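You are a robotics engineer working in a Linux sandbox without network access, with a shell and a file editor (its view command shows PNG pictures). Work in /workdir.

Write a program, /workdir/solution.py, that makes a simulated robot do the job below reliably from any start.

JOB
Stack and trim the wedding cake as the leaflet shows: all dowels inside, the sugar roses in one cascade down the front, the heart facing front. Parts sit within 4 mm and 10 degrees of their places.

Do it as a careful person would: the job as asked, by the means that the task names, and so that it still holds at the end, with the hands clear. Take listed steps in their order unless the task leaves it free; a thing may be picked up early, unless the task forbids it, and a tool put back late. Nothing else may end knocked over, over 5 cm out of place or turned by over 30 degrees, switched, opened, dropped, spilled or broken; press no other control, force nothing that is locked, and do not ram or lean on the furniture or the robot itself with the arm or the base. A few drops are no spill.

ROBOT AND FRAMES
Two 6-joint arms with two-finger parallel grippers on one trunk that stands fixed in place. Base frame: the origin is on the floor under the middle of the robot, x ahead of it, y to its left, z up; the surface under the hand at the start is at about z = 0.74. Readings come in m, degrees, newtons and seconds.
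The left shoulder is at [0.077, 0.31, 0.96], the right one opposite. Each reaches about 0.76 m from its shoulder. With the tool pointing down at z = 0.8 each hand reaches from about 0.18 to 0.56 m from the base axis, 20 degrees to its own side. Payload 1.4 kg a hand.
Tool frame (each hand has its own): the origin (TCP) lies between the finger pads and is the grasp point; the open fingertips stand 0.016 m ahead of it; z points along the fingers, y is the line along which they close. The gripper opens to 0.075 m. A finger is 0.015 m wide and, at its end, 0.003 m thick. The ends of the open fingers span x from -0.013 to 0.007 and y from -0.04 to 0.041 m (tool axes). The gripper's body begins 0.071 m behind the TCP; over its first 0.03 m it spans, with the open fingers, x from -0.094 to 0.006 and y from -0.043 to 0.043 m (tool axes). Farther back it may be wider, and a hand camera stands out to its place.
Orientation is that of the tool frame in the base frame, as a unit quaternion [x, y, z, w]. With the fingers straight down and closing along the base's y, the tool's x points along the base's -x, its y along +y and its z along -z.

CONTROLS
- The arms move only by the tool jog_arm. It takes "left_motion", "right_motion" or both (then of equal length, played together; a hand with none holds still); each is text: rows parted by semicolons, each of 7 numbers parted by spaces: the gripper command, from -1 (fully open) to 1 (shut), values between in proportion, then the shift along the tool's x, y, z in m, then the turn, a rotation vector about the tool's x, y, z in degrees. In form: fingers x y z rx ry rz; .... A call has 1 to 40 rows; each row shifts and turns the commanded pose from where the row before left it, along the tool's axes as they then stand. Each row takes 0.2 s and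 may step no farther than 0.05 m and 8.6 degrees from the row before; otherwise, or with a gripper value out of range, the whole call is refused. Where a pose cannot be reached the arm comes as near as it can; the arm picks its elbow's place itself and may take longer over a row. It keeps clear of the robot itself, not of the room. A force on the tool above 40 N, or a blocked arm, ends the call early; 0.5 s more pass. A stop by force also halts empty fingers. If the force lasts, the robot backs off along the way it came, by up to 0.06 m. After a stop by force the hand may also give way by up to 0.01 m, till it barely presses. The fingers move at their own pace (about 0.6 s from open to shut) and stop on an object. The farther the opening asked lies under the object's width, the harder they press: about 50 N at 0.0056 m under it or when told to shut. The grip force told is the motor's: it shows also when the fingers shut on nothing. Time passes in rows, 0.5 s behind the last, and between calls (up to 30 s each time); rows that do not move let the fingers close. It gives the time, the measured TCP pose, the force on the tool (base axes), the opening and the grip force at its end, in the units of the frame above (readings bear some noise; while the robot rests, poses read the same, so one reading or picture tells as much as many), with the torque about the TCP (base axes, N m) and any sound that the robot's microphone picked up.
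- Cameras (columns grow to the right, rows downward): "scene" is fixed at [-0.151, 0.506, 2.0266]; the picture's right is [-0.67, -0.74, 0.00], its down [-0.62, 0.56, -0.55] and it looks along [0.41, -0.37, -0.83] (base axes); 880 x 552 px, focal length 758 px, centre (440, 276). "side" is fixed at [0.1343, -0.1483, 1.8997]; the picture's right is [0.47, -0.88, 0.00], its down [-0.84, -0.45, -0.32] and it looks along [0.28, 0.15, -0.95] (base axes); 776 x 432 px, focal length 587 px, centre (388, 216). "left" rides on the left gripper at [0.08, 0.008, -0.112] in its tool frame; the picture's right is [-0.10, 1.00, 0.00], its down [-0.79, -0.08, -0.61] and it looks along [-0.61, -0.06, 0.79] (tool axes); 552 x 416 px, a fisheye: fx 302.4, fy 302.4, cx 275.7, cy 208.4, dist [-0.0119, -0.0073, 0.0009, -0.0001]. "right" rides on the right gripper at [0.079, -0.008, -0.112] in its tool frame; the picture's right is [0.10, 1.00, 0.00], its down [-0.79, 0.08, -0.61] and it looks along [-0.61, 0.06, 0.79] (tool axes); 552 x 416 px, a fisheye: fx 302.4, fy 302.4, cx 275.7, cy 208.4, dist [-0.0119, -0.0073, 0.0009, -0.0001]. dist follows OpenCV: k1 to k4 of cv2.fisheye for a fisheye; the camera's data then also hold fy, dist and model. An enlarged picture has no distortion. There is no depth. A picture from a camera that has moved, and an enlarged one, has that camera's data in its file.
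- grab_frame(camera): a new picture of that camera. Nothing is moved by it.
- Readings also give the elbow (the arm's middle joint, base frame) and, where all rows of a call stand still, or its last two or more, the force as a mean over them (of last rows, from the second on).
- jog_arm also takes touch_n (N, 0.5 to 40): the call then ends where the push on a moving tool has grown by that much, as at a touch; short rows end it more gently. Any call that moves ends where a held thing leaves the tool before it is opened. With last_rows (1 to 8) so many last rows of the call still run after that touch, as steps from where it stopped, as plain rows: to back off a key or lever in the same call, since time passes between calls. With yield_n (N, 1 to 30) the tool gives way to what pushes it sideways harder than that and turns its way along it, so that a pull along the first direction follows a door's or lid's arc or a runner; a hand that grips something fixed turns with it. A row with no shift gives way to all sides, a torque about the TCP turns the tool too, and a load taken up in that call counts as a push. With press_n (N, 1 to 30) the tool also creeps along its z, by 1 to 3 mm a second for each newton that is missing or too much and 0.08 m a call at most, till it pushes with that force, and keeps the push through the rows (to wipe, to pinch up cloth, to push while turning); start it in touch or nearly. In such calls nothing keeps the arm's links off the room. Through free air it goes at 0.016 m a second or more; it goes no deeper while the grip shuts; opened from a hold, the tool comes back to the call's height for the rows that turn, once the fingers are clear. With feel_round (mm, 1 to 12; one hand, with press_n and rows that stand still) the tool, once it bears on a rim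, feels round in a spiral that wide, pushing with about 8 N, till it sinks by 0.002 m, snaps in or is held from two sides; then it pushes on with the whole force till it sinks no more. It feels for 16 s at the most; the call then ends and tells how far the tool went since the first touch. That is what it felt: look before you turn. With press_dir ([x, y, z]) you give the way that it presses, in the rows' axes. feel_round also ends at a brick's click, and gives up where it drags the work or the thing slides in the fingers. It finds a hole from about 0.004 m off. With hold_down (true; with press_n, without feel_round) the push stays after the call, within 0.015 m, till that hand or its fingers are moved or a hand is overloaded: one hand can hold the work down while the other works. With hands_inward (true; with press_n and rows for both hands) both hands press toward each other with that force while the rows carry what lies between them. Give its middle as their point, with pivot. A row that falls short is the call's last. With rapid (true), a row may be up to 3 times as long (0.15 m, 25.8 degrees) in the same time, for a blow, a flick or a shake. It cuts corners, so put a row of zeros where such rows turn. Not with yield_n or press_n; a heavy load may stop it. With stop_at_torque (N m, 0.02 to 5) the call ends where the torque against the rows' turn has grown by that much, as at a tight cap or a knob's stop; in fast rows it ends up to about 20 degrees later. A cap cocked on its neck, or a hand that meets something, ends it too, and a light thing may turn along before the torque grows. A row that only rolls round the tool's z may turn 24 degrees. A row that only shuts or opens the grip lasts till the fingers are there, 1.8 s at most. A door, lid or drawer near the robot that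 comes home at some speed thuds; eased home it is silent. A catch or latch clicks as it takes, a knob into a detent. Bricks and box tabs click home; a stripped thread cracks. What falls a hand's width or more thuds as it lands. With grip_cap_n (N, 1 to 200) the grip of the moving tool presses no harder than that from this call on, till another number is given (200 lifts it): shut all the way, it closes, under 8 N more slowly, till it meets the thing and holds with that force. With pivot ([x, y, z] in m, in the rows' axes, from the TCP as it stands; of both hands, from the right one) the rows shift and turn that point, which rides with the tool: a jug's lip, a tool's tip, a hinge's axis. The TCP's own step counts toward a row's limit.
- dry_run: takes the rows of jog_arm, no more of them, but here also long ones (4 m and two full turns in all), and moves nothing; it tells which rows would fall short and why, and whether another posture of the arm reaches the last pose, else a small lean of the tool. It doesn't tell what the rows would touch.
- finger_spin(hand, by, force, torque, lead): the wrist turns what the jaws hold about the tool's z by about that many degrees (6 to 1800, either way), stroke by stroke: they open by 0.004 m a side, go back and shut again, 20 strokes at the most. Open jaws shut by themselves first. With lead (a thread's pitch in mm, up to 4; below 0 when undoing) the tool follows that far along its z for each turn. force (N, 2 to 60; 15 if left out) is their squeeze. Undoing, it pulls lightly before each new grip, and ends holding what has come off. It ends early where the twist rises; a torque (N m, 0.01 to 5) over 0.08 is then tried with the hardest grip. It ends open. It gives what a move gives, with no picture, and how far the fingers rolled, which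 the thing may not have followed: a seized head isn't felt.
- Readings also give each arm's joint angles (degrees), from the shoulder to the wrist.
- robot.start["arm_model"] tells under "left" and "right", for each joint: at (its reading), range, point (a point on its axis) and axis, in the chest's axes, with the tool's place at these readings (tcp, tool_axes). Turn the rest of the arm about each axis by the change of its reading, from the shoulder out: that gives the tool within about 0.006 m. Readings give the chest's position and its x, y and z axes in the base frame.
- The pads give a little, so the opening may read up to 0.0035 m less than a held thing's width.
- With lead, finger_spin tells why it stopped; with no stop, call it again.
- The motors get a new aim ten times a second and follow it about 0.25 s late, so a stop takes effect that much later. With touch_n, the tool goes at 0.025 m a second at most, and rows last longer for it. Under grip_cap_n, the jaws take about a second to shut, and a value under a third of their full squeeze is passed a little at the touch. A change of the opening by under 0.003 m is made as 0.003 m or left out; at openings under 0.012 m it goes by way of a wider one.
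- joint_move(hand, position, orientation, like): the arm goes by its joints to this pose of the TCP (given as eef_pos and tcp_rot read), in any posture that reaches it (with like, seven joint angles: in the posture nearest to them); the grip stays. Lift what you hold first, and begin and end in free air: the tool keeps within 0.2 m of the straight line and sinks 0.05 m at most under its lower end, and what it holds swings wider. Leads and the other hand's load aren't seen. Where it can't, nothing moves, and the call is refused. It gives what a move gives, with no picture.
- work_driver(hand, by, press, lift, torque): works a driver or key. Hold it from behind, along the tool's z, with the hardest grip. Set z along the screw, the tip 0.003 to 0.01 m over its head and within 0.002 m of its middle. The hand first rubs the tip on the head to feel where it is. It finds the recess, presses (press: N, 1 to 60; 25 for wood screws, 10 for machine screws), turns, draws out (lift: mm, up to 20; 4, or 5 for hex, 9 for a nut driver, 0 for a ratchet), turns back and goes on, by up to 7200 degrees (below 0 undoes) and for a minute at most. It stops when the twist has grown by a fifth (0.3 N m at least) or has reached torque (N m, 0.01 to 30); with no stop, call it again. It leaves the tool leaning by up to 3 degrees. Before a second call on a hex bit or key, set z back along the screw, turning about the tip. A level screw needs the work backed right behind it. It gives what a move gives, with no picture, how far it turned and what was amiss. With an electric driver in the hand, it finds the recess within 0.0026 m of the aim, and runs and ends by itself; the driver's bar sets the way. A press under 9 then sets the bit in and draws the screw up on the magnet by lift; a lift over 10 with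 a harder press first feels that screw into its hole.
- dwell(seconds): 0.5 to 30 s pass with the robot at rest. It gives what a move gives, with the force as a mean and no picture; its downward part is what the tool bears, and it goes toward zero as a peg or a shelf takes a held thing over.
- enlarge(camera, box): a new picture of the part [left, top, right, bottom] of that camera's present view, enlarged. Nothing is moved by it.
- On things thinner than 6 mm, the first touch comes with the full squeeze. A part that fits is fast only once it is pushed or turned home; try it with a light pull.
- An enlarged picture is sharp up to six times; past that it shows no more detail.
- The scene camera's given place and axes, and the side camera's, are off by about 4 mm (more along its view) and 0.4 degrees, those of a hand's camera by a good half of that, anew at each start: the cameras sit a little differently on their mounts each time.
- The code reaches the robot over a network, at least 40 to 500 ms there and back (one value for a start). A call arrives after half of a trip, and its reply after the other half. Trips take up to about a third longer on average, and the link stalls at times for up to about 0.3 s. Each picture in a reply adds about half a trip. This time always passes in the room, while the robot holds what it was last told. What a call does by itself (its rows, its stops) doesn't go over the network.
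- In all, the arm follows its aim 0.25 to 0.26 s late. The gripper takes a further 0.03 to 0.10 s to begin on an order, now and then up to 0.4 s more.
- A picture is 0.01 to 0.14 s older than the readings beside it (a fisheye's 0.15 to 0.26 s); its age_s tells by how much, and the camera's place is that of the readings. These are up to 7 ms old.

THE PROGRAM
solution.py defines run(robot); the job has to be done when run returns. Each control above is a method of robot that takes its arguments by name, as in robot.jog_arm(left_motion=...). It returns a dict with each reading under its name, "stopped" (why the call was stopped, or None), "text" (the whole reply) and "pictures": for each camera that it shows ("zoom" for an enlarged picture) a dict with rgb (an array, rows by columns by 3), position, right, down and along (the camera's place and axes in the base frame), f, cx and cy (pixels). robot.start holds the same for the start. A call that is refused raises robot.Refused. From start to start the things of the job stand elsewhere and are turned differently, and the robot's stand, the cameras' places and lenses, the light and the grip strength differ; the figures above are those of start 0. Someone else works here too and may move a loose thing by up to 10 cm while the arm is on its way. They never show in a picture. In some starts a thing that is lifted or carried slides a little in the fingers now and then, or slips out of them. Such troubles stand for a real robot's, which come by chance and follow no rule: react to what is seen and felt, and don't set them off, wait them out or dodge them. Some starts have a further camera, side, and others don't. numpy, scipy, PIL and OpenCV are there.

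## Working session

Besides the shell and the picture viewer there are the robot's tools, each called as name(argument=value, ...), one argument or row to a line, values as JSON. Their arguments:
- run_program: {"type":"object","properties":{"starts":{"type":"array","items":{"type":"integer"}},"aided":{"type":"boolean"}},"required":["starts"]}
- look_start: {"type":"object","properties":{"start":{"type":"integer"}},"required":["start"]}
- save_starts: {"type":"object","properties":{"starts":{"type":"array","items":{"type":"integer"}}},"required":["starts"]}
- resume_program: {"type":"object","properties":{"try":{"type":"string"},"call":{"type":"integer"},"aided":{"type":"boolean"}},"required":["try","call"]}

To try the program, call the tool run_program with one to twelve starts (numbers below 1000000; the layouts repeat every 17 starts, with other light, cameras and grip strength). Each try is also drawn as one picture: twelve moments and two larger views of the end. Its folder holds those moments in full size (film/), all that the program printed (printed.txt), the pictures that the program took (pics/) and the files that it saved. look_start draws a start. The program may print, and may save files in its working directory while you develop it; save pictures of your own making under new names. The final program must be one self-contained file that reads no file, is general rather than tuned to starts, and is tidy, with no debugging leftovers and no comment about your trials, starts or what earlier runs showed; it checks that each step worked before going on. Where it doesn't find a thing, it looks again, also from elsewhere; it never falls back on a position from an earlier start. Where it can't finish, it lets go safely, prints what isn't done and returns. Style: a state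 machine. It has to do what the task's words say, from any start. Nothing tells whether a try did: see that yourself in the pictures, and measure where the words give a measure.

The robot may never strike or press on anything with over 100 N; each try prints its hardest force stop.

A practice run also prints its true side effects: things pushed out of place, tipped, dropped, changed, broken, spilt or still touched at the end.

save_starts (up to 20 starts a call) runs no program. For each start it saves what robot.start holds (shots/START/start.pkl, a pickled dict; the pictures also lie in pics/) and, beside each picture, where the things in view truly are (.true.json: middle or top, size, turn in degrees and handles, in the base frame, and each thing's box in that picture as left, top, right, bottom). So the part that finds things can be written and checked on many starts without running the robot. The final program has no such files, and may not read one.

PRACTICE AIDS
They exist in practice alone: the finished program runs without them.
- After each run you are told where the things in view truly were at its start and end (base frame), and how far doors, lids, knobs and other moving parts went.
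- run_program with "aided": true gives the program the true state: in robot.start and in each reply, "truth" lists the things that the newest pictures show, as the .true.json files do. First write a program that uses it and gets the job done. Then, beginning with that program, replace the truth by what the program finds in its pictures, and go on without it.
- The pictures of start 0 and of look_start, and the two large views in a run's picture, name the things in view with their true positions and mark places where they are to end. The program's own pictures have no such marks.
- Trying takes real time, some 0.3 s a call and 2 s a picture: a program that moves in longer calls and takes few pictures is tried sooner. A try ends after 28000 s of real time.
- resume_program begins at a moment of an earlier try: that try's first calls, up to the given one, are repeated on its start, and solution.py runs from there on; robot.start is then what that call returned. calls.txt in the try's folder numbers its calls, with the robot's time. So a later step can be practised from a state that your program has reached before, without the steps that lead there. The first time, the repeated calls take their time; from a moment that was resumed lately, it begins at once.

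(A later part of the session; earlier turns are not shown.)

run_program(
  starts=[1021,1022,1023,1024,1025,1026,1027,1028,1029,1030,1031,1032],
)

```text
start 1021: the program ran to its end; ended at 864 s after 622 calls; force stops 0; side effects: none; picture: runs/050_start1021/film.png
truly, at the start (base frame, m): long dowel middle [0.52, 0.478, 0.786], turned -85.0 degrees; long dowel middle [0.524, 0.428, 0.786], turned -85.0 degrees; long dowel middle [0.528, 0.378, 0.786], turned -85.0 degrees; long dowel middle [0.532, 0.328, 0.786], turned -85.0 degrees; medium cake tier middle [0.319, 0.457, 0.786], turned -129.0 degrees; short dowel middle [0.472, 0.449, 0.777], turned -85.0 degrees; short dowel middle [0.476, 0.399, 0.777], turned -85.0 degrees; short dowel middle [0.481, 0.349, 0.777], turned -85.0 degrees; small cake tier middle [0.381, -0.116, 0.78], turned -17.0 degrees; blue sugar rose middle [0.54, -0.088, 0.775], turned -92.0 degrees; pink sugar rose middle [0.538, -0.148, 0.775], turned -92.0 degrees; blue sugar rose middle [0.535, -0.208, 0.775], turned -92.0 degrees; pink sugar rose middle [0.485, -0.116, 0.775], turned -92.0 degrees; blue sugar rose middle [0.482, -0.176, 0.775], turned -92.0 degrees; heart topper middle [0.539, -0.322, 0.78], turned 102.0 degrees; sugar flower block middle [0.511, -0.147, 0.754], turned -92.0 degrees
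truly, at the end (base frame, m): long dowel middle [0.368, 0.133, 0.812], turned -136.0 degrees; long dowel middle [0.433, 0.067, 0.812], turned -131.0 degrees; long dowel middle [0.432, 0.133, 0.812], turned -99.0 degrees; long dowel middle [0.367, 0.067, 0.812], turned -136.0 degrees; medium cake tier middle [0.4, 0.1, 0.896], turned -89.0 degrees; short dowel middle [0.384, 0.126, 0.883], turned -165.0 degrees; short dowel middle [0.429, 0.101, 0.883], turned -130.0 degrees; short dowel middle [0.385, 0.075, 0.883], turned -101.0 degrees; small cake tier middle [0.4, 0.101, 0.952], turned 3.0 degrees; blue sugar rose middle [0.313, 0.094, 0.847], turned -120.0 degrees; pink sugar rose middle [0.343, 0.093, 0.909], turned -98.0 degrees; blue sugar rose middle [0.363, 0.056, 0.909], turned -49.0 degrees; pink sugar rose middle [0.321, 0.139, 0.847], turned -90.0 degrees; blue sugar rose middle [0.351, 0.173, 0.847], turned -100.0 degrees; heart topper middle [0.399, 0.1, 1.008], turned -87.0 degrees; dowel block middle [0.501, 0.401, 0.754], turned -85.0 degrees
The cake is finished.

start 1022: the program ran to its end; ended at 934 s after 660 calls; force stops 0; side effects: none; picture: runs/050_start1022/film.png
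truly, at the start (base frame, m): long dowel middle [0.616, 0.224, 0.786], turned -100.0 degrees; long dowel middle [0.607, 0.175, 0.786], turned -100.0 degrees; long dowel middle [0.598, 0.126, 0.786], turned -100.0 degrees; long dowel middle [0.589, 0.077, 0.786], turned -100.0 degrees; medium cake tier middle [0.36, 0.12, 0.786], turned -84.0 degrees; short dowel middle [0.562, 0.208, 0.777], turned -100.0 degrees; short dowel middle [0.554, 0.159, 0.777], turned -100.0 degrees; short dowel middle [0.545, 0.11, 0.777], turned -100.0 degrees; small cake tier middle [0.315, -0.431, 0.78], turned -31.0 degrees; blue sugar rose middle [0.529, -0.319, 0.775], turned -115.0 degrees; pink sugar rose middle [0.504, -0.373, 0.775], turned -115.0 degrees; blue sugar rose middle [0.478, -0.427, 0.775], turned -115.0 degrees; pink sugar rose middle [0.468, -0.323, 0.775], turned -115.0 degrees; blue sugar rose middle [0.442, -0.377, 0.775], turned -115.0 degrees; heart topper middle [0.588, -0.499, 0.78], turned 169.0 degrees; sugar flower block middle [0.48, -0.361, 0.754], turned -115.0 degrees
truly, at the end (base frame, m): long dowel middle [0.418, -0.068, 0.812], turned -137.0 degrees; long dowel middle [0.482, -0.132, 0.812], turned -151.0 degrees; long dowel middle [0.482, -0.068, 0.812], turned -117.0 degrees; long dowel middle [0.418, -0.132, 0.812], turned -136.0 degrees; medium cake tier middle [0.45, -0.1, 0.896], turned -88.0 degrees; short dowel middle [0.478, -0.098, 0.883], turned -110.0 degrees; short dowel middle [0.435, -0.075, 0.883], turned -150.0 degrees; short dowel middle [0.435, -0.125, 0.883], turned -59.0 degrees; small cake tier middle [0.45, -0.1, 0.952], turned 92.0 degrees; blue sugar rose middle [0.362, -0.106, 0.847], turned -110.0 degrees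; pink sugar rose middle [0.371, -0.061, 0.847], turned -130.0 degrees; blue sugar rose middle [0.401, -0.026, 0.847], turned -141.0 degrees; pink sugar rose middle [0.394, -0.108, 0.909], turned -97.0 degrees; blue sugar rose middle [0.414, -0.145, 0.909], turned -58.0 degrees; heart topper middle [0.45, -0.099, 1.008], turned -87.0 degrees; sugar flower block middle [0.479, -0.361, 0.754], turned -116.0 degrees
The cake is finished.

start 1023: the program ran to its end; ended at 1126 s after 773 calls; force stops 0; side effects: none; picture: runs/050_start1023/film.png
truly, at the start (base frame, m): long dowel middle [0.512, 0.267, 0.786], turned -76.0 degrees; long dowel middle [0.524, 0.219, 0.786], turned -76.0 degrees; long dowel middle [0.535, 0.17, 0.786], turned -76.0 degrees; long dowel middle [0.547, 0.122, 0.786], turned -76.0 degrees; medium cake tier middle [0.3, 0.215, 0.786], turned 161.0 degrees; short dowel middle [0.469, 0.231, 0.777], turned -76.0 degrees; short dowel middle [0.481, 0.183, 0.777], turned -76.0 degrees; short dowel middle [0.493, 0.134, 0.777], turned -76.0 degrees; small cake tier middle [0.364, -0.358, 0.78], turned 102.0 degrees; blue sugar rose middle [0.545, -0.265, 0.775], turned -81.0 degrees; pink sugar rose middle [0.555, -0.324, 0.775], turned -81.0 degrees; blue sugar rose middle [0.565, -0.383, 0.775], turned -81.0 degrees; pink sugar rose middle [0.497, -0.303, 0.775], turned -81.0 degrees; blue sugar rose middle [0.507, -0.362, 0.775], turned -81.0 degrees; heart topper middle [0.504, -0.502, 0.78], turned -68.0 degrees; sugar flower block middle [0.528, -0.328, 0.754], turned -81.0 degrees
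truly, at the end (base frame, m): medium cake tier middle [0.4, -0.101, 0.896], turned -89.0 degrees; small cake tier middle [0.4, -0.1, 0.952], turned 180.0 degrees; blue sugar rose middle [0.312, -0.106, 0.847], turned -90.0 degrees; pink sugar rose middle [0.321, -0.062, 0.847], turned -98.0 degrees; blue sugar rose middle [0.35, -0.027, 0.847], turned -110.0 degrees; pink sugar rose middle [0.343, -0.107, 0.909], turned -69.0 degrees; blue sugar rose middle [0.364, -0.145, 0.909], turned -20.0 degrees; heart topper middle [0.574, -0.459, 0.749], turned 169.0 degrees; sugar flower block middle [0.528, -0.328, 0.754], turned -81.0 degrees; dowel block middle [0.5, 0.187, 0.754], turned -76.0 degrees; large cake tier middle [0.4, -0.1, 0.81], turned -90.0 degrees
In step 'align': the pink rose is not seen over the cake.
In step 'align': the pink rose is not seen over the cake.
In step 'align': the pink rose is not seen over the cake.
In step 'align': the pink rose is not seen over the cake.
In step 'enter': the pink rose is not seen over the cake.
In step 'carry': the heart has slipped out of the fingers.
In step 'choose': no arm can bring the heart on the small tier.
In step 'choose': no arm can bring the heart on the small tier.
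In step 'choose': no arm can bring the heart on the small tier.
In step 'choose': no arm can bring the heart on the small tier.
In step 'choose': no arm can bring the heart on the small tier.
In step 'choose': no arm can bring the heart on the small tier.
In step 'choose': no arm can bring the heart on the small tier.
In step 'choose': no arm can bring the heart on the small tier.
Not done: heart on the small tier.

start 1024: the program ran to its end; ended at 898 s after 622 calls; force stops 0; side effects: none; picture: runs/050_start1024/film.png
truly, at the start (base frame, m): long dowel middle [0.618, 0.209, 0.786], turned -101.0 degrees; long dowel middle [0.609, 0.16, 0.786], turned -101.0 degrees; long dowel middle [0.6, 0.111, 0.786], turned -101.0 degrees; long dowel middle [0.591, 0.062, 0.786], turned -101.0 degrees; medium cake tier middle [0.323, 0.122, 0.786], turned -16.0 degrees; short dowel middle [0.565, 0.194, 0.777], turned -101.0 degrees; short dowel middle [0.555, 0.144, 0.777], turned -101.0 degrees; short dowel middle [0.546, 0.095, 0.777], turned -101.0 degrees; small cake tier middle [0.505, -0.52, 0.78], turned -160.0 degrees; blue sugar rose middle [0.447, -0.273, 0.775], turned -99.0 degrees; pink sugar rose middle [0.438, -0.332, 0.775], turned -99.0 degrees; blue sugar rose middle [0.429, -0.392, 0.775], turned -99.0 degrees; pink sugar rose middle [0.389, -0.295, 0.775], turned -99.0 degrees; blue sugar rose middle [0.38, -0.354, 0.775], turned -99.0 degrees; heart topper middle [0.602, -0.362, 0.78], turned -16.0 degrees; sugar flower block middle [0.412, -0.328, 0.754], turned -99.0 degrees
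truly, at the end (base frame, m): long dowel middle [0.417, -0.133, 0.812], turned -140.0 degrees; long dowel middle [0.482, -0.133, 0.812], turned -149.0 degrees; long dowel middle [0.482, -0.067, 0.812], turned -120.0 degrees; long dowel middle [0.418, -0.067, 0.812], turned -130.0 degrees; medium cake tier middle [0.45, -0.101, 0.896], turned -90.0 degrees; short dowel middle [0.479, -0.1, 0.883], turned -118.0 degrees; short dowel middle [0.435, -0.075, 0.883], turned -140.0 degrees; short dowel middle [0.435, -0.126, 0.883], turned -58.0 degrees; small cake tier middle [0.45, -0.1, 0.952], turned -91.0 degrees; blue sugar rose middle [0.4, -0.027, 0.847], turned -140.0 degrees; pink sugar rose middle [0.371, -0.061, 0.847], turned -110.0 degrees; blue sugar rose middle [0.362, -0.106, 0.847], turned -80.0 degrees; pink sugar rose middle [0.392, -0.106, 0.909], turned -60.0 degrees; blue sugar rose middle [0.413, -0.145, 0.909], turned 1.0 degrees; heart topper middle [0.449, -0.1, 1.008], turned 89.0 degrees; sugar flower block middle [0.411, -0.328, 0.754], turned -99.0 degrees
The cake is finished.

start 1025: the program ran to its end; ended at 1175 s after 670 calls; force stops 0; side effects: none; picture: runs/050_start1025/film.png
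truly, at the start (base frame, m): long dowel middle [0.589, 0.253, 0.786], turned -88.0 degrees; long dowel middle [0.59, 0.203, 0.786], turned -88.0 degrees; long dowel middle [0.592, 0.153, 0.786], turned -88.0 degrees; long dowel middle [0.593, 0.103, 0.786], turned -88.0 degrees; medium cake tier middle [0.38, 0.254, 0.786], turned -130.0 degrees; short dowel middle [0.54, 0.227, 0.777], turned -88.0 degrees; short dowel middle [0.541, 0.177, 0.777], turned -88.0 degrees; short dowel middle [0.542, 0.127, 0.777], turned -88.0 degrees; small cake tier middle [0.309, -0.436, 0.78], turned -84.0 degrees; blue sugar rose middle [0.591, -0.295, 0.775], turned -104.0 degrees; pink sugar rose middle [0.576, -0.353, 0.775], turned -104.0 degrees; blue sugar rose middle [0.561, -0.411, 0.775], turned -104.0 degrees; pink sugar rose middle [0.531, -0.31, 0.775], turned -104.0 degrees; blue sugar rose middle [0.516, -0.368, 0.775], turned -104.0 degrees; heart topper middle [0.384, -0.337, 0.78], turned -122.0 degrees; sugar flower block middle [0.55, -0.346, 0.754], turned -104.0 degrees
truly, at the end (base frame, m): long dowel middle [0.418, -0.068, 0.812], turned -134.0 degrees; long dowel middle [0.483, -0.067, 0.812], turned -118.0 degrees; long dowel middle [0.418, -0.133, 0.812], turned -122.0 degrees; long dowel middle [0.483, -0.132, 0.812], turned -140.0 degrees; medium cake tier middle [0.45, -0.1, 0.896], turned -91.0 degrees; short dowel middle [0.478, -0.1, 0.883], turned -109.0 degrees; short dowel middle [0.435, -0.075, 0.883], turned -132.0 degrees; short dowel middle [0.435, -0.125, 0.883], turned -60.0 degrees; small cake tier middle [0.45, -0.101, 0.952], turned 1.0 degrees; blue sugar rose middle [0.362, -0.106, 0.847], turned -91.0 degrees; pink sugar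 rose middle [0.371, -0.062, 0.847], turned -121.0 degrees; blue sugar rose middle [0.4, -0.028, 0.847], turned -131.0 degrees; pink sugar rose middle [0.393, -0.106, 0.909], turned -69.0 degrees; blue sugar rose middle [0.413, -0.144, 0.909], turned -59.0 degrees; heart topper middle [0.45, -0.101, 1.008], turned -90.0 degrees; sugar flower block middle [0.549, -0.346, 0.754], turned -104.0 degrees
The cake is finished.

start 1026: the program ran to its end; ended at 1018 s after 641 calls; force stops 0; side effects: none; picture: runs/050_start1026/film.png
truly, at the start (base frame, m): long dowel middle [0.549, 0.301, 0.786], turned -86.0 degrees; long dowel middle [0.552, 0.251, 0.786], turned -86.0 degrees; long dowel middle [0.556, 0.201, 0.786], turned -86.0 degrees; long dowel middle [0.559, 0.151, 0.786], turned -86.0 degrees; medium cake tier middle [0.324, 0.238, 0.786], turned -18.0 degrees; short dowel middle [0.501, 0.272, 0.777], turned -86.0 degrees; short dowel middle [0.504, 0.223, 0.777], turned -86.0 degrees; short dowel middle [0.507, 0.173, 0.777], turned -86.0 degrees; small cake tier middle [0.374, -0.364, 0.78], turned 82.0 degrees; blue sugar rose middle [0.532, -0.226, 0.775], turned -76.0 degrees; pink sugar rose middle [0.546, -0.285, 0.775], turned -76.0 degrees; blue sugar rose middle [0.56, -0.343, 0.775], turned -76.0 degrees; pink sugar rose middle [0.487, -0.268, 0.775], turned -76.0 degrees; blue sugar rose middle [0.501, -0.326, 0.775], turned -76.0 degrees; heart topper middle [0.251, -0.439, 0.78], turned 58.0 degrees; sugar flower block middle [0.52, -0.291, 0.754], turned -76.0 degrees
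truly, at the end (base frame, m): long dowel middle [0.367, -0.017, 0.812], turned -140.0 degrees; long dowel middle [0.433, -0.083, 0.812], turned -128.0 degrees; long dowel middle [0.432, -0.017, 0.812], turned -110.0 degrees; long dowel middle [0.368, -0.082, 0.812], turned -121.0 degrees; medium cake tier middle [0.4, -0.05, 0.896], turned -90.0 degrees; short dowel middle [0.386, -0.024, 0.883], turned -137.0 degrees; short dowel middle [0.429, -0.05, 0.883], turned -105.0 degrees; short dowel middle [0.386, -0.075, 0.883], turned -168.0 degrees; small cake tier middle [0.4, -0.05, 0.952], turned -180.0 degrees; blue sugar rose middle [0.363, -0.094, 0.909], turned -40.0 degrees; pink sugar rose middle [0.321, -0.012, 0.847], turned -100.0 degrees; blue sugar rose middle [0.351, 0.022, 0.847], turned -111.0 degrees; pink sugar rose middle [0.342, -0.056, 0.909], turned -70.0 degrees; blue sugar rose middle [0.312, -0.056, 0.847], turned -73.0 degrees; heart topper middle [0.401, -0.049, 1.008], turned -90.0 degrees; sugar flower block middle [0.519, -0.291, 0.754], turned -76.0 degrees
The cake is finished.

start 1027: the program ran to its end; ended at 1159 s after 700 calls; force stops 0; side effects: none; picture: runs/050_start1027/film.png
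truly, at the start (base frame, m): long dowel middle [0.527, 0.374, 0.786], turned -93.0 degrees; long dowel middle [0.524, 0.324, 0.786], turned -93.0 degrees; long dowel middle [0.522, 0.274, 0.786], turned -93.0 degrees; long dowel middle [0.519, 0.224, 0.786], turned -93.0 degrees; medium cake tier middle [0.352, 0.268, 0.786], turned -174.0 degrees; short dowel middle [0.476, 0.352, 0.777], turned -93.0 degrees; short dowel middle [0.473, 0.302, 0.777], turned -93.0 degrees; short dowel middle [0.471, 0.252, 0.777], turned -93.0 degrees; small cake tier middle [0.392, -0.224, 0.78], turned -102.0 degrees; blue sugar rose middle [0.573, -0.135, 0.775], turned -91.0 degrees; pink sugar rose middle [0.572, -0.195, 0.775], turned -91.0 degrees; blue sugar rose middle [0.571, -0.255, 0.775], turned -91.0 degrees; pink sugar rose middle [0.518, -0.164, 0.775], turned -91.0 degrees; blue sugar rose middle [0.517, -0.224, 0.775], turned -91.0 degrees; heart topper middle [0.615, -0.325, 0.78], turned -160.0 degrees; large cake tier middle [0.4, 0.05, 0.81], turned -90.0 degrees
truly, at the end (base frame, m): medium cake tier middle [0.4, 0.05, 0.896], turned -90.0 degrees; small cake tier middle [0.401, 0.05, 0.952], turned -88.0 degrees; blue sugar rose middle [0.351, 0.123, 0.847], turned -136.0 degrees; pink sugar rose middle [0.343, 0.043, 0.909], turned -90.0 degrees; blue sugar rose middle [0.364, 0.005, 0.909], turned -51.0 degrees; pink sugar rose middle [0.32, 0.089, 0.847], turned -91.0 degrees; blue sugar rose middle [0.312, 0.043, 0.847], turned -91.0 degrees; heart topper middle [0.4, 0.05, 1.008], turned -89.0 degrees; dowel block middle [0.498, 0.3, 0.754], turned -93.0 degrees
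In step 'carry': the small tier has slipped out of the fingers.
The cake is finished.

start 1028: the program ran to its end; ended at 963 s after 627 calls; force stops 0; side effects: none; picture: runs/050_start1028/film.png
truly, at the start (base frame, m): long dowel middle [0.595, 0.25, 0.786], turned -100.0 degrees; long dowel middle [0.586, 0.201, 0.786], turned -100.0 degrees; long dowel middle [0.577, 0.151, 0.786], turned -100.0 degrees; long dowel middle [0.569, 0.102, 0.786], turned -100.0 degrees; medium cake tier middle [0.339, 0.18, 0.786], turned -43.0 degrees; short dowel middle [0.542, 0.234, 0.777], turned -100.0 degrees; short dowel middle [0.533, 0.185, 0.777], turned -100.0 degrees; short dowel middle [0.524, 0.136, 0.777], turned -100.0 degrees; small cake tier middle [0.27, -0.43, 0.78], turned 175.0 degrees; blue sugar rose middle [0.482, -0.295, 0.775], turned -73.0 degrees; pink sugar rose middle [0.499, -0.353, 0.775], turned -73.0 degrees; blue sugar rose middle [0.516, -0.41, 0.775], turned -73.0 degrees; pink sugar rose middle [0.439, -0.339, 0.775], turned -73.0 degrees; blue sugar rose middle [0.456, -0.397, 0.775], turned -73.0 degrees; heart topper middle [0.567, -0.543, 0.78], turned 126.0 degrees; large cake tier middle [0.45, -0.1, 0.81], turned -90.0 degrees
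truly, at the end (base frame, m): long dowel middle [0.417, -0.068, 0.812], turned -136.0 degrees; long dowel middle [0.482, -0.133, 0.812], turned -149.0 degrees; long dowel middle [0.417, -0.133, 0.812], turned -132.0 degrees; long dowel middle [0.482, -0.067, 0.812], turned -118.0 degrees; medium cake tier middle [0.45, -0.1, 0.896], turned -89.0 degrees; short dowel middle [0.436, -0.075, 0.883], turned -151.0 degrees; short dowel middle [0.436, -0.126, 0.883], turned -119.0 degrees; short dowel middle [0.479, -0.1, 0.883], turned -105.0 degrees; small cake tier middle [0.451, -0.1, 0.952], turned -179.0 degrees; blue sugar rose middle [0.414, -0.145, 0.909], turned -19.0 degrees; pink sugar rose middle [0.393, -0.107, 0.909], turned -60.0 degrees; blue sugar rose middle [0.4, -0.028, 0.847], turned -100.0 degrees; pink sugar rose middle [0.371, -0.061, 0.847], turned -90.0 degrees; blue sugar rose middle [0.363, -0.107, 0.847], turned -60.0 degrees; heart topper middle [0.45, -0.1, 1.008], turned -90.0 degrees; sugar flower block middle [0.473, -0.36, 0.754], turned -73.0 degrees
The cake is finished.

start 1029: the program ran to its end; ended at 864 s after 655 calls; force stops 0; side effects: none; picture: runs/050_start1029/film.png
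truly, at the start (base frame, m): long dowel middle [0.577, 0.265, 0.786], turned -96.0 degrees; long dowel middle [0.572, 0.215, 0.786], turned -96.0 degrees; long dowel middle [0.567, 0.165, 0.786], turned -96.0 degrees; long dowel middle [0.563, 0.116, 0.786], turned -96.0 degrees; medium cake tier middle [0.354, 0.316, 0.786], turned 144.0 degrees; short dowel middle [0.525, 0.245, 0.777], turned -96.0 degrees; short dowel middle [0.52, 0.195, 0.777], turned -96.0 degrees; short dowel middle [0.515, 0.145, 0.777], turned -96.0 degrees; small cake tier middle [0.613, -0.457, 0.78], turned -5.0 degrees; blue sugar rose middle [0.575, -0.24, 0.775], turned -95.0 degrees; pink sugar rose middle [0.569, -0.3, 0.775], turned -95.0 degrees; blue sugar rose middle [0.564, -0.36, 0.775], turned -95.0 degrees; pink sugar rose middle [0.518, -0.265, 0.775], turned -95.0 degrees; blue sugar rose middle [0.513, -0.325, 0.775], turned -95.0 degrees; heart topper middle [0.327, -0.346, 0.78], turned 7.0 degrees; sugar flower block middle [0.543, -0.298, 0.754], turned -95.0 degrees
truly, at the end (base frame, m): long dowel middle [0.483, -0.017, 0.812], turned -131.0 degrees; long dowel middle [0.417, -0.083, 0.812], turned -142.0 degrees; long dowel middle [0.482, -0.083, 0.812], turned -140.0 degrees; long dowel middle [0.417, -0.017, 0.812], turned -118.0 degrees; medium cake tier middle [0.45, -0.05, 0.896], turned -90.0 degrees; short dowel middle [0.479, -0.049, 0.883], turned -121.0 degrees; short dowel middle [0.435, -0.024, 0.883], turned -138.0 degrees; short dowel middle [0.436, -0.075, 0.883], turned -88.0 degrees; small cake tier middle [0.45, -0.049, 0.952], turned 90.0 degrees; blue sugar rose middle [0.362, -0.056, 0.847], turned -100.0 degrees; pink sugar rose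 middle [0.392, -0.056, 0.909], turned -90.0 degrees; blue sugar rose middle [0.4, 0.022, 0.847], turned -130.0 degrees; pink sugar rose middle [0.371, -0.011, 0.847], turned -121.0 degrees; blue sugar rose middle [0.413, -0.093, 0.909], turned -30.0 degrees; heart topper middle [0.45, -0.05, 1.008], turned 91.0 degrees; sugar flower block middle [0.54, -0.297, 0.754], turned -96.0 degrees
The cake is finished.

start 1030: the program ran to its end; ended at 800 s after 674 calls; force stops 0; side effects: none; picture: runs/050_start1030/film.png
truly, at the start (base frame, m): long dowel middle [0.529, 0.393, 0.786], turned -75.0 degrees; long dowel middle [0.542, 0.345, 0.786], turned -75.0 degrees; long dowel middle [0.554, 0.297, 0.786], turned -75.0 degrees; long dowel middle [0.567, 0.248, 0.786], turned -75.0 degrees; medium cake tier middle [0.291, 0.289, 0.786], turned 48.0 degrees; short dowel middle [0.487, 0.357, 0.777], turned -75.0 degrees; short dowel middle [0.5, 0.308, 0.777], turned -75.0 degrees; short dowel middle [0.512, 0.26, 0.777], turned -75.0 degrees; small cake tier middle [0.345, -0.392, 0.78], turned -111.0 degrees; blue sugar rose middle [0.54, -0.109, 0.775], turned -89.0 degrees; pink sugar rose middle [0.541, -0.169, 0.775], turned -89.0 degrees; blue sugar rose middle [0.542, -0.229, 0.775], turned -89.0 degrees; pink sugar rose middle [0.486, -0.14, 0.775], turned -89.0 degrees; blue sugar rose middle [0.487, -0.2, 0.775], turned -89.0 degrees; heart topper middle [0.375, -0.162, 0.78], turned 52.0 degrees; sugar flower block middle [0.514, -0.169, 0.754], turned -89.0 degrees
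truly, at the end (base frame, m): long dowel middle [0.368, 0.083, 0.812], turned -138.0 degrees; long dowel middle [0.432, 0.019, 0.812], turned -105.0 degrees; long dowel middle [0.433, 0.083, 0.812], turned -104.0 degrees; long dowel middle [0.369, 0.018, 0.812], turned -122.0 degrees; medium cake tier middle [0.402, 0.051, 0.896], turned -91.0 degrees; short dowel middle [0.387, 0.026, 0.883], turned -165.0 degrees; short dowel middle [0.387, 0.076, 0.883], turned -133.0 degrees; short dowel middle [0.431, 0.05, 0.883], turned -105.0 degrees; small cake tier middle [0.402, 0.052, 0.952], turned -92.0 degrees; blue sugar rose middle [0.364, 0.008, 0.909], turned -71.0 degrees; pink sugar rose middle [0.343, 0.046, 0.909], turned -100.0 degrees; blue sugar rose middle [0.313, 0.045, 0.847], turned -91.0 degrees; pink sugar rose middle [0.323, 0.091, 0.847], turned -102.0 degrees; blue sugar rose middle [0.353, 0.125, 0.847], turned -106.0 degrees; heart topper middle [0.402, 0.052, 1.008], turned 88.0 degrees; dowel block middle [0.523, 0.314, 0.754], turned -75.0 degrees
The cake is finished.

start 1031: the program ran to its end; ended at 1038 s after 632 calls; force stops 0; side effects: none; picture: runs/050_start1031/film.png
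truly, at the start (base frame, m): long dowel middle [0.543, 0.22, 0.786], turned -62.0 degrees; long dowel middle [0.566, 0.176, 0.786], turned -62.0 degrees; long dowel middle [0.59, 0.132, 0.786], turned -62.0 degrees; long dowel middle [0.613, 0.088, 0.786], turned -62.0 degrees; medium cake tier middle [0.353, 0.223, 0.786], turned 117.0 degrees; short dowel middle [0.511, 0.175, 0.777], turned -62.0 degrees; short dowel middle [0.534, 0.131, 0.777], turned -62.0 degrees; short dowel middle [0.558, 0.087, 0.777], turned -62.0 degrees; small cake tier middle [0.324, -0.382, 0.78], turned 177.0 degrees; blue sugar rose middle [0.607, -0.285, 0.775], turned -88.0 degrees; pink sugar rose middle [0.608, -0.345, 0.775], turned -88.0 degrees; blue sugar rose middle [0.61, -0.405, 0.775], turned -88.0 degrees; pink sugar rose middle [0.553, -0.316, 0.775], turned -88.0 degrees; blue sugar rose middle [0.555, -0.376, 0.775], turned -88.0 degrees; heart topper middle [0.472, -0.432, 0.78], turned -93.0 degrees; sugar flower block middle [0.581, -0.345, 0.754], turned -88.0 degrees
truly, at the end (base frame, m): medium cake tier middle [0.45, -0.1, 0.896], turned -89.0 degrees; short dowel middle [0.48, -0.1, 0.883], turned -74.0 degrees; short dowel middle [0.436, -0.125, 0.883], turned -30.0 degrees; short dowel middle [0.435, -0.075, 0.883], turned -104.0 degrees; small cake tier middle [0.45, -0.1, 0.952], turned -88.0 degrees; blue sugar rose middle [0.401, -0.027, 0.847], turned -130.0 degrees; pink sugar rose middle [0.392, -0.107, 0.909], turned -69.0 degrees; blue sugar rose middle [0.412, -0.144, 0.909], turned -19.0 degrees; pink sugar rose middle [0.371, -0.062, 0.847], turned -110.0 degrees; blue sugar rose middle [0.363, -0.106, 0.847], turned -79.0 degrees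; heart topper middle [0.451, -0.1, 1.008], turned -88.0 degrees; sugar flower block middle [0.579, -0.346, 0.754], turned -88.0 degrees; large cake tier middle [0.45, -0.1, 0.81], turned -90.0 degrees
In step 'set_down': the medium tier has slipped out of the fingers.
The cake is finished.

start 1032: the program ran to its end; ended at 818 s after 608 calls; force stops 0; side effects: none; picture: runs/050_start1032/film.png
truly, at the start (base frame, m): long dowel middle [0.601, 0.268, 0.786], turned -90.0 degrees; long dowel middle [0.601, 0.218, 0.786], turned -90.0 degrees; long dowel middle [0.601, 0.168, 0.786], turned -90.0 degrees; long dowel middle [0.601, 0.118, 0.786], turned -90.0 degrees; medium cake tier middle [0.395, 0.119, 0.786], turned 97.0 degrees; short dowel middle [0.551, 0.243, 0.777], turned -90.0 degrees; short dowel middle [0.551, 0.193, 0.777], turned -90.0 degrees; short dowel middle [0.551, 0.143, 0.777], turned -90.0 degrees; small cake tier middle [0.316, -0.386, 0.78], turned -1.0 degrees; blue sugar rose middle [0.571, -0.317, 0.775], turned -77.0 degrees; pink sugar rose middle [0.584, -0.375, 0.775], turned -77.0 degrees; blue sugar rose middle [0.598, -0.433, 0.775], turned -77.0 degrees; pink sugar rose middle [0.525, -0.358, 0.775], turned -77.0 degrees; blue sugar rose middle [0.539, -0.417, 0.775], turned -77.0 degrees; heart topper middle [0.424, -0.276, 0.78], turned 161.0 degrees; sugar flower block middle [0.558, -0.381, 0.754], turned -77.0 degrees
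truly, at the end (base frame, m): long dowel middle [0.482, -0.067, 0.812], turned -132.0 degrees; long dowel middle [0.483, -0.133, 0.812], turned -137.0 degrees; long dowel middle [0.417, -0.133, 0.812], turned -130.0 degrees; long dowel middle [0.417, -0.067, 0.812], turned -122.0 degrees; medium cake tier middle [0.45, -0.1, 0.896], turned -89.0 degrees; short dowel middle [0.435, -0.075, 0.883], turned -139.0 degrees; short dowel middle [0.479, -0.099, 0.883], turned -118.0 degrees; short dowel middle [0.435, -0.125, 0.883], turned -103.0 degrees; small cake tier middle [0.45, -0.1, 0.952], turned 92.0 degrees; blue sugar rose middle [0.413, -0.145, 0.909], turned -26.0 degrees; pink sugar rose middle [0.392, -0.107, 0.909], turned -59.0 degrees; blue sugar rose middle [0.4, -0.027, 0.847], turned -100.0 degrees; pink sugar rose middle [0.372, -0.061, 0.847], turned -100.0 degrees; blue sugar rose middle [0.363, -0.107, 0.847], turned -60.0 degrees; heart topper middle [0.45, -0.1, 1.008], turned -88.0 degrees; sugar flower block middle [0.557, -0.381, 0.754], turned -77.0 degrees
The cake is finished.
```

```bash
cd /workdir && ls && wc -l src/* && ls runs | tail -20 && wc -l runs/050_start1023/log.txt
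```

```text
build.sh
my
pics
resume.txt
runs
shots
solution.py
src
src_old
start0
tools
x
   82 src/a_geom.py
   78 src/b_view.py
  104 src/c_model.py
  252 src/d_things.py
  117 src/e_fit.py
   79 src/f_find.py
  261 src/g_arm.py
  175 src/h_plan.py
  204 src/i_see.py
  350 src/j_work.py
 1702 total
045_start216
045_start217
045_start225
045_start235
046_start208
047_start210
048_start210
049_start219
050_start1021
050_start1022
050_start1023
050_start1024
050_start1025
050_start1026
050_start1027
050_start1028
050_start1029
050_start1030
050_start1031
050_start1032
976 runs/050_start1023/log.txt
```

```bash
cd /workdir && cat src/j_work.py
```

```text
# ----------------------------------------------------------------------------------------------
# The work
# ----------------------------------------------------------------------------------------------
MOST_SETBACKS = 8    # for one step of the leaflet
LOOKOUTS = [(0.3, 0.2, 1.08, -15, 25), (0.27, 0.44, 1.06, 20, 18), (0.22, 0.3, 1.04, -35, 20), (0.4, 0.38, 1.05, -40, 28)]


class Job:
    """A state machine: each state is a method that does one step, checks it and returns the next state."""

    def __init__(self, robot):
        self.robot, self.world = robot, World()
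        self.arms = [Arm(robot, "left"), Arm(robot, "right")]
        fixed = [Camera(robot, name) for name in ("scene", "side") if name in robot.start["pictures"]]
        self.watch = Watch(self.world, fixed, self.arms)
        self.todo, self.missing = self.world.leaflet_steps(), []
        self.arm = self.part = self.hold = self.slot = self.grasp = self.spin = self.origin = None
        self.entries, self.unchecked = 0, False

    def run(self, state):
        while state is not None:
            try:
                state = state()
            except (Trouble, self.robot.Refused) as trouble:
                print(f"In step '{state.__name__}': {trouble}.")
                self.world.setbacks += 1
                over = self.world.setbacks - MOST_SETBACKS
                state = self.recover if over <= 0 else self.give_up if over <= 2 else self.report

    # Moves

    def other(self, arm):
        return self.arms[1 - self.arms.index(arm)]

    def obstacles(self, arm):
        other = self.other(arm)
        return sum((part.placed() for part in other.parts), self.world.obstacles() + other.bulk())

    def move(self, arm, *goals, **options):
        """Returns whether the arm went all the way."""
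        joints = joints_of(arm.root, arm.as_read(goals[-1]))
        if np.any((joints < JOINT_LOW - 4) | (joints > JOINT_HIGH + 4)):
            raise Trouble(f"the {arm.name} arm cannot reach so far")
        stopped = arm.go(*goals, **options) or ""
        self.check_grip()
        if "force" in stopped or "block" in stopped:
            raise Trouble(f"the {arm.name} arm has met something")
        return not stopped

    def check_grip(self):
        """A part that slips out right at its slot may have gone home; elsewhere it has to be found anew."""
        arm, part, slot = self.arm, self.part, self.slot
        if arm is not None and arm.parts and arm.opening < 0.5 * self.hold.width:
            miss = part.foot - slot.mouth if slot.host is not None else np.ones(3)
            if length(miss[:2]) < 0.008 and (miss[2] < 0 or not slot.is_hole):
                self.count_as_set()
            else:
                arm.release(None)
            raise Trouble(f"the {part.name} has slipped out of the fingers")

    def count_as_set(self):
        """From now on the part's front is that of its seat, however it was spun."""
        self.arm.release(self.slot.seat, self.slot.host)
        self.part.reshape(self.part.scales[::-1] if self.spin % 180 else self.part.scales)
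        self.unchecked = True

    def travel(self, arm, goal, pace=0.035, lowest=0.0):
        pace = min(pace, 0.02) if arm.load else pace
        for _ in range(3):
            if self.move(arm, *plan_route(arm, goal, self.obstacles(arm), lowest), pace=pace):
                return
        raise Trouble(f"the {arm.name} arm does not get there")

    def near(self, arm, goal, target):
        self.travel(arm, plan_standoff(arm, goal, self.obstacles(arm), target))

    def hover(self, arm, x, y, z, heading, lean, lowest=0.0):
        """Goes to a pose that is given for the left hand, and mirrored for the right."""
        side = np.sign(arm.root[1])
        goal = hand_pose([x, y * side, z], heading * side, lean)
        if length(goal[:3, 3] - arm.pose[:3, 3]) > 0.02 or abs(heading_and_lean(arm.pose)[0] - heading * side) > 10:
            self.travel(arm, goal, lowest=lowest)

    def rest(self, arm, lowest=0.0):
        self.hover(arm, 0.27, 0.44, 1.04, -25, 15, lowest)

    def rest_both(self, lowest=0.0):
        """The hand that is less far out makes way first."""
        for arm in sorted(self.arms, key=lambda arm: length((arm.pose[:3, 3] - arm.root)[:2])):
            self.rest(arm, lowest)

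    def post(self, watcher):
        """Brings the free hand to where it sees the slot from the side."""
        watcher.open(WIDE_OPEN)
        for goal in plan_posts(self.world, watcher, self.slot, self.arm, self.tool_over(self.slot.depth)):
            route = plan_route(watcher, goal, self.obstacles(watcher))
            if watcher.can_go(*route):
                self.move(watcher, *route, pace=0.035)
                return
        raise Trouble(f"the {watcher.name} arm has no place to watch from")

    def tool_over(self, height):
        """The tool pose that holds the part so high over its seat."""
        return raised(self.slot.pose @ upright((0, 0, 0), self.spin), height) @ inverse(self.part.offset)

    def steer(self, height, **options):
        """Brings the part's foot so high over the slot's mouth; a small turn is not worth the play that it stirs up."""
        goal = self.tool_over(self.slot.depth + height)
        if length(turn_of(goal[:3, :3].T @ self.arm.pose[:3, :3])) < 2.2:
            goal = pose(self.slot.mouth + height * UP - self.part.foot) @ self.arm.pose
        self.move(self.arm, goal, **options)

    def miss(self, rough=False):
        """Looks with both hands how far the part's foot is from the slot's mouth."""
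        part, slot = self.part, self.slot
        self.watch.see_together(self.arm, self.other(self.arm), part, slot, rough)
        miss = part.foot - slot.mouth
        note('miss', miss * 1000, 'tilt %.1f yaw %.1f' % (tilt_of(part.pose), wrap(yaw_of(part.pose) - yaw_of(slot.pose) - self.spin)))
        return miss

    def squeeze(self):
        """Presses a tier's peg harder step by step, till it gives as much as it can without a dent."""
        arm, width = self.arm, self.hold.width

        def firm():
            return arm.opening < width + (0.0001 if arm.squeeze > 5.2 else -0.0003)

        arm.wait(1)
        for force in np.arange(7.4, 13, 0.5):
            arm.close(force)
            if not firm():
                arm.wait(1)
            if firm():
                break
        arm.close(max(force - 0.5, 7.4))    # the fingers stay where they are, but no longer follow as the cake yields

    # States

    def prepare(self):
        """Finds the cameras' places on the hands, and takes a first look before anything moves."""
        for arm in self.arms:
            arm.calibrate()
        self.watch.survey(self.world.unknown(), [*self.watch.fixed, *self.arms])
        return self.survey

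    def survey(self):
        """Looks for the things whose place is not known, if need be from several places."""
        world, watch = self.world, self.watch
        self.rest_both(1.02)
        watch.survey(world.unknown(), [*watch.fixed, *self.arms])
        for lookout, arm in itertools.product(LOOKOUTS, self.arms):
            if world.unknown():
                self.hover(arm, *lookout, lowest=1.06)
                watch.survey(world.unknown(), [arm, *watch.fixed])
                self.rest(arm, 1.06)
        if world.unknown():
            raise Trouble("not found: " + ", ".join(thing.name for thing in world.unknown()))
        if world.leaflet.offset is None:
            watch.place_leaflet()
        return self.choose

    def choose(self):
        """Picks the part, the arm and the grasp for the leaflet's next step."""
        if not self.todo:
            return self.finish
        world, slot = self.world, self.todo[0]
        plan = best_move(world, self.arms, world.spare(slot.kind), slot)
        if plan.cost > 3 and "dowel" not in slot.kind:
            alike = [later for later in self.todo[1:] if (later.kind, later.host) == (slot.kind, slot.host)]
            stops = [alike] if slot.is_hole else free_spots(world, plan.part)
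            plan = plan_detour(world, self.arms, plan.part, slot, stops, min(plan.cost - 1.5, 20)) or plan
        if np.isinf(plan.cost):
            raise Trouble(f"no arm can bring the {slot}")
        self.arm, self.part, self.hold, self.slot, self.grasp, self.spin = plan[1:]
        note('plan', self.slot.kind, self.slot is slot, self.arm.name, '%.1f' % plan.cost, np.array(heading_and_lean(self.part.pose @ self.grasp)), self.spin)
        return self.approach

    def approach(self):
        """Brings the hand near the part, and looks whether it is still where it was."""
        arm, part = self.arm, self.part
        self.rest(self.other(arm))
        expected = part.pose
        self.near(arm, raised(part.pose @ self.grasp, part.height - part.rise - self.hold.height + 0.045), part.foot)
        self.watch.locate(arm, part.base)
        moved = length(part.place - expected[:3, 3]) > 0.025 or abs(wrap(yaw_of(part.pose) - yaw_of(expected))) > 12
        return self.choose if moved or part.name != self.slot.kind else self.grip

    def grip(self):
        """Brings the fingers around the part under the eye of their camera, closes them and lifts."""
        arm, part = self.arm, self.part
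        goal = part.pose @ self.grasp
        arm.open(self.hold.opening)
        self.travel(arm, raised(goal, 0.025), 0.02)
        self.watch.register(arm, part.base)
        for tries, height in enumerate((0.007, 0, 0, 0, 0, 0, 0, 0, 0)):
            self.move(arm, raised(goal, height), pace=0.01)
            self.watch.register(arm, part.base)
            miss = (inverse(goal) @ arm.pose)[:3, 3]
            note('grasp miss', miss * 1000)
            if np.all(abs(miss) < np.array([0.002, 0.0013, 0.002]) + 0.0002 * tries):
                break
        else:
            raise Trouble(f"the fingers do not get around the {part.name}")
        arm.close(self.hold.force)
        if part.soft:
            self.squeeze()
        if arm.opening < 0.7 * self.hold.width:
            raise Trouble(f"the fingers have missed the {part.name}")
        self.origin = Slot(part.name, None, part.pose) if part.carrier is None else next(free_spots(self.world, part))[0]
        offset = inverse(arm.pose) @ part.pose
        offset[1, 3] -= (offset @ self.grasp)[1, 3]
        arm.hold(part, offset)
        self.move(arm, raised(arm.pose, 0.012 if self.slot.host is None else 0.03), pace=0.01, free=False)
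        return self.set_down if self.slot.host is None else self.carry

    def set_down(self):
        """Stands the part on the table, turned so that it can be taken up better."""
        arm = self.arm
        if length(self.slot.pose[:3, 3] - self.part.place) > 0.03:
            self.travel(arm, self.tool_over(0.02))
        else:
            turn = heading_and_lean(self.tool_over(0))[0] - heading_and_lean(arm.pose)[0]
            self.move(arm, *[self.part.pose @ upright((0, 0, 0), share * turn) @ inverse(self.part.offset) for share in (1 / 3, 2 / 3)],
                      self.tool_over(0.012))
        self.move(arm, self.tool_over(0.001), pace=0.005, free=False)
        return self.release

    def carry(self):
        """Brings the part over its slot, and the other hand to where it sees that from the side."""
        arm, watcher, slot = self.arm, self.other(self.arm), self.slot
        self.rest(watcher)
        self.near(arm, self.tool_over(slot.depth + 0.025), slot.mouth)
        self.watch.locate(arm, self.world.large)
        self.post(watcher)
        self.watch.locate(watcher, self.world.large)
        self.miss(rough=True)
        self.travel(arm, self.tool_over(slot.depth + 0.012), 0.015)
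        self.miss(rough=True)
        self.entries = 0
        return self.align

    def align(self):
        """Steers till the part's foot is seen just over the mouth."""
        for tries in range(12):
            self.steer(0.004, pace=0.006)
            miss = self.miss()
            if length(miss[:2]) < (0.0008 if self.slot.is_hole else 0.001) + 0.0001 * tries and miss[2] < 0.007:
                return self.enter
        raise Trouble(f"the {self.part.name} does not come to rest over its place")

    def enter(self):
        """Lowers the part a little way, and looks whether it goes in."""
        way_in = min(0.008, self.slot.depth - self.slot.let_go)
        self.steer(-way_in, pace=0.004, free=False)
        miss = self.miss()
        if self.part.soft and miss[2] < -0.001 + 0.0001 * self.entries and length(miss[:2]) < 0.002:
            return self.release
        if not self.part.soft and miss[2] < -0.5 * way_in and length(miss[:2]) < 0.0025:
            return self.seat
        self.entries += 1
        if self.entries > 4:
            raise Trouble(f"the {self.part.name} does not go in")
        self.steer(0.008, pace=0.006, free=False)
        self.miss()
        return self.align

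    def seat(self):
        """Lowers the part till the hole or the peg guides it for good."""
        slot = self.slot
        self.steer(slot.let_go - slot.depth, pace=0.005, free=False)
        if self.part.foot[2] > slot.mouth[2] - 0.65 * (slot.depth - slot.let_go):
            raise Trouble(f"the {self.part.name} sticks")
        return self.release

    def release(self):
        """Opens the fingers, on a tier gently so that it slides down its peg, and draws the hand back."""
        arm, part, slot = self.arm, self.part, self.slot
        if part.soft:
            arm.open(arm.opening + 0.0005)
        arm.open(max(self.hold.width + 0.009, 0.03) if slot.is_hole else self.hold.opening)
        self.count_as_set()
        self.move(arm, plan_retreat(arm, self.obstacles(arm)), pace=0.015)
        return self.check

    def check(self):
        """Looks whether the part has come to rest on its seat. If it stands too high or the wrong way round, it is set anew."""
        arm, part, slot = self.arm, self.part, self.slot
        self.unchecked = False
        if slot.host is None:
            self.watch.locate(arm, part)
            return self.choose
        seen = self.watch.off_seat([self.other(arm), arm, *self.watch.fixed], part, slot)
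        self.rest(self.other(arm))
        if seen is None:
            self.rest(arm)
            seen = self.watch.off_seat([*self.watch.fixed, *self.arms], part, slot)
        if seen is None and part.footprint is not None:
            part.put(None)
            raise Trouble(f"the {part.name} is not on its place")
        height, turn = seen or (0.0, 0)
        if height > 0.003 or turn:
            part.put(slot.seat @ upright(height * UP, turn), slot.host)
            raise Trouble(f"the {part.name} " + ("faces the wrong way" if turn else f"stands {height / MM:.0f} mm too high"))
        if slot is self.todo[0]:
            self.missing += [] if seen else [slot]
            self.todo.pop(0)
            part.done, self.world.setbacks = True, 0
        return self.choose

    def recover(self):
        """Goes on with a part that is still held, now and then by way of a new grip; else clears the hand and looks around anew."""
        arm, part, slot = self.arm, self.part, self.slot
        if arm is not None and arm.parts:
            height = 0.012 if slot.host is None else np.clip(slot.mouth[2] + 0.02 - part.foot[2], 0.005, 0.05)
            arm.go(raised(arm.pose, height), pace=0.01, free=False)
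            if slot.host is not None and part.footprint is not None and self.world.setbacks % 3 == 0:
                self.rest(self.other(arm))
                self.slot, self.spin = self.origin, 0
            elif slot.host is not None:
                self.spin = plan_spin(self.world, arm, part, self.hold, slot, self.spin)
            return self.set_down if self.slot.host is None else self.carry
        if arm is not None and gaps(self.obstacles(arm), arm.pose, arm.balls()) < 0.03:
            arm.open(max(arm.opening, self.hold.opening))
            arm.go(plan_retreat(arm, self.obstacles(arm)), pace=0.015)
        return self.check if self.unchecked else self.survey

    def give_up(self):
        """Lowers a part that is still held onto the table, near where it came from."""
        arm = self.arm
        if arm is not None and arm.parts:
            self.slot = self.origin
            self.spin = plan_spin(self.world, arm, self.part, self.hold, self.slot, 0)
            arm.go(raised(arm.pose, 0.04), pace=0.01, free=False)
            self.rest(self.other(arm))
            self.set_down()
            self.release()
        return self.finish

    def finish(self):
        self.rest_both()
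        return self.report

    def report(self):
        left = ", ".join(map(str, self.missing + self.todo))
        print(f"Not done: {left}." if left else "The cake is finished.")


def run(robot):
    job = Job(robot)
    job.run(job.prepare)
```

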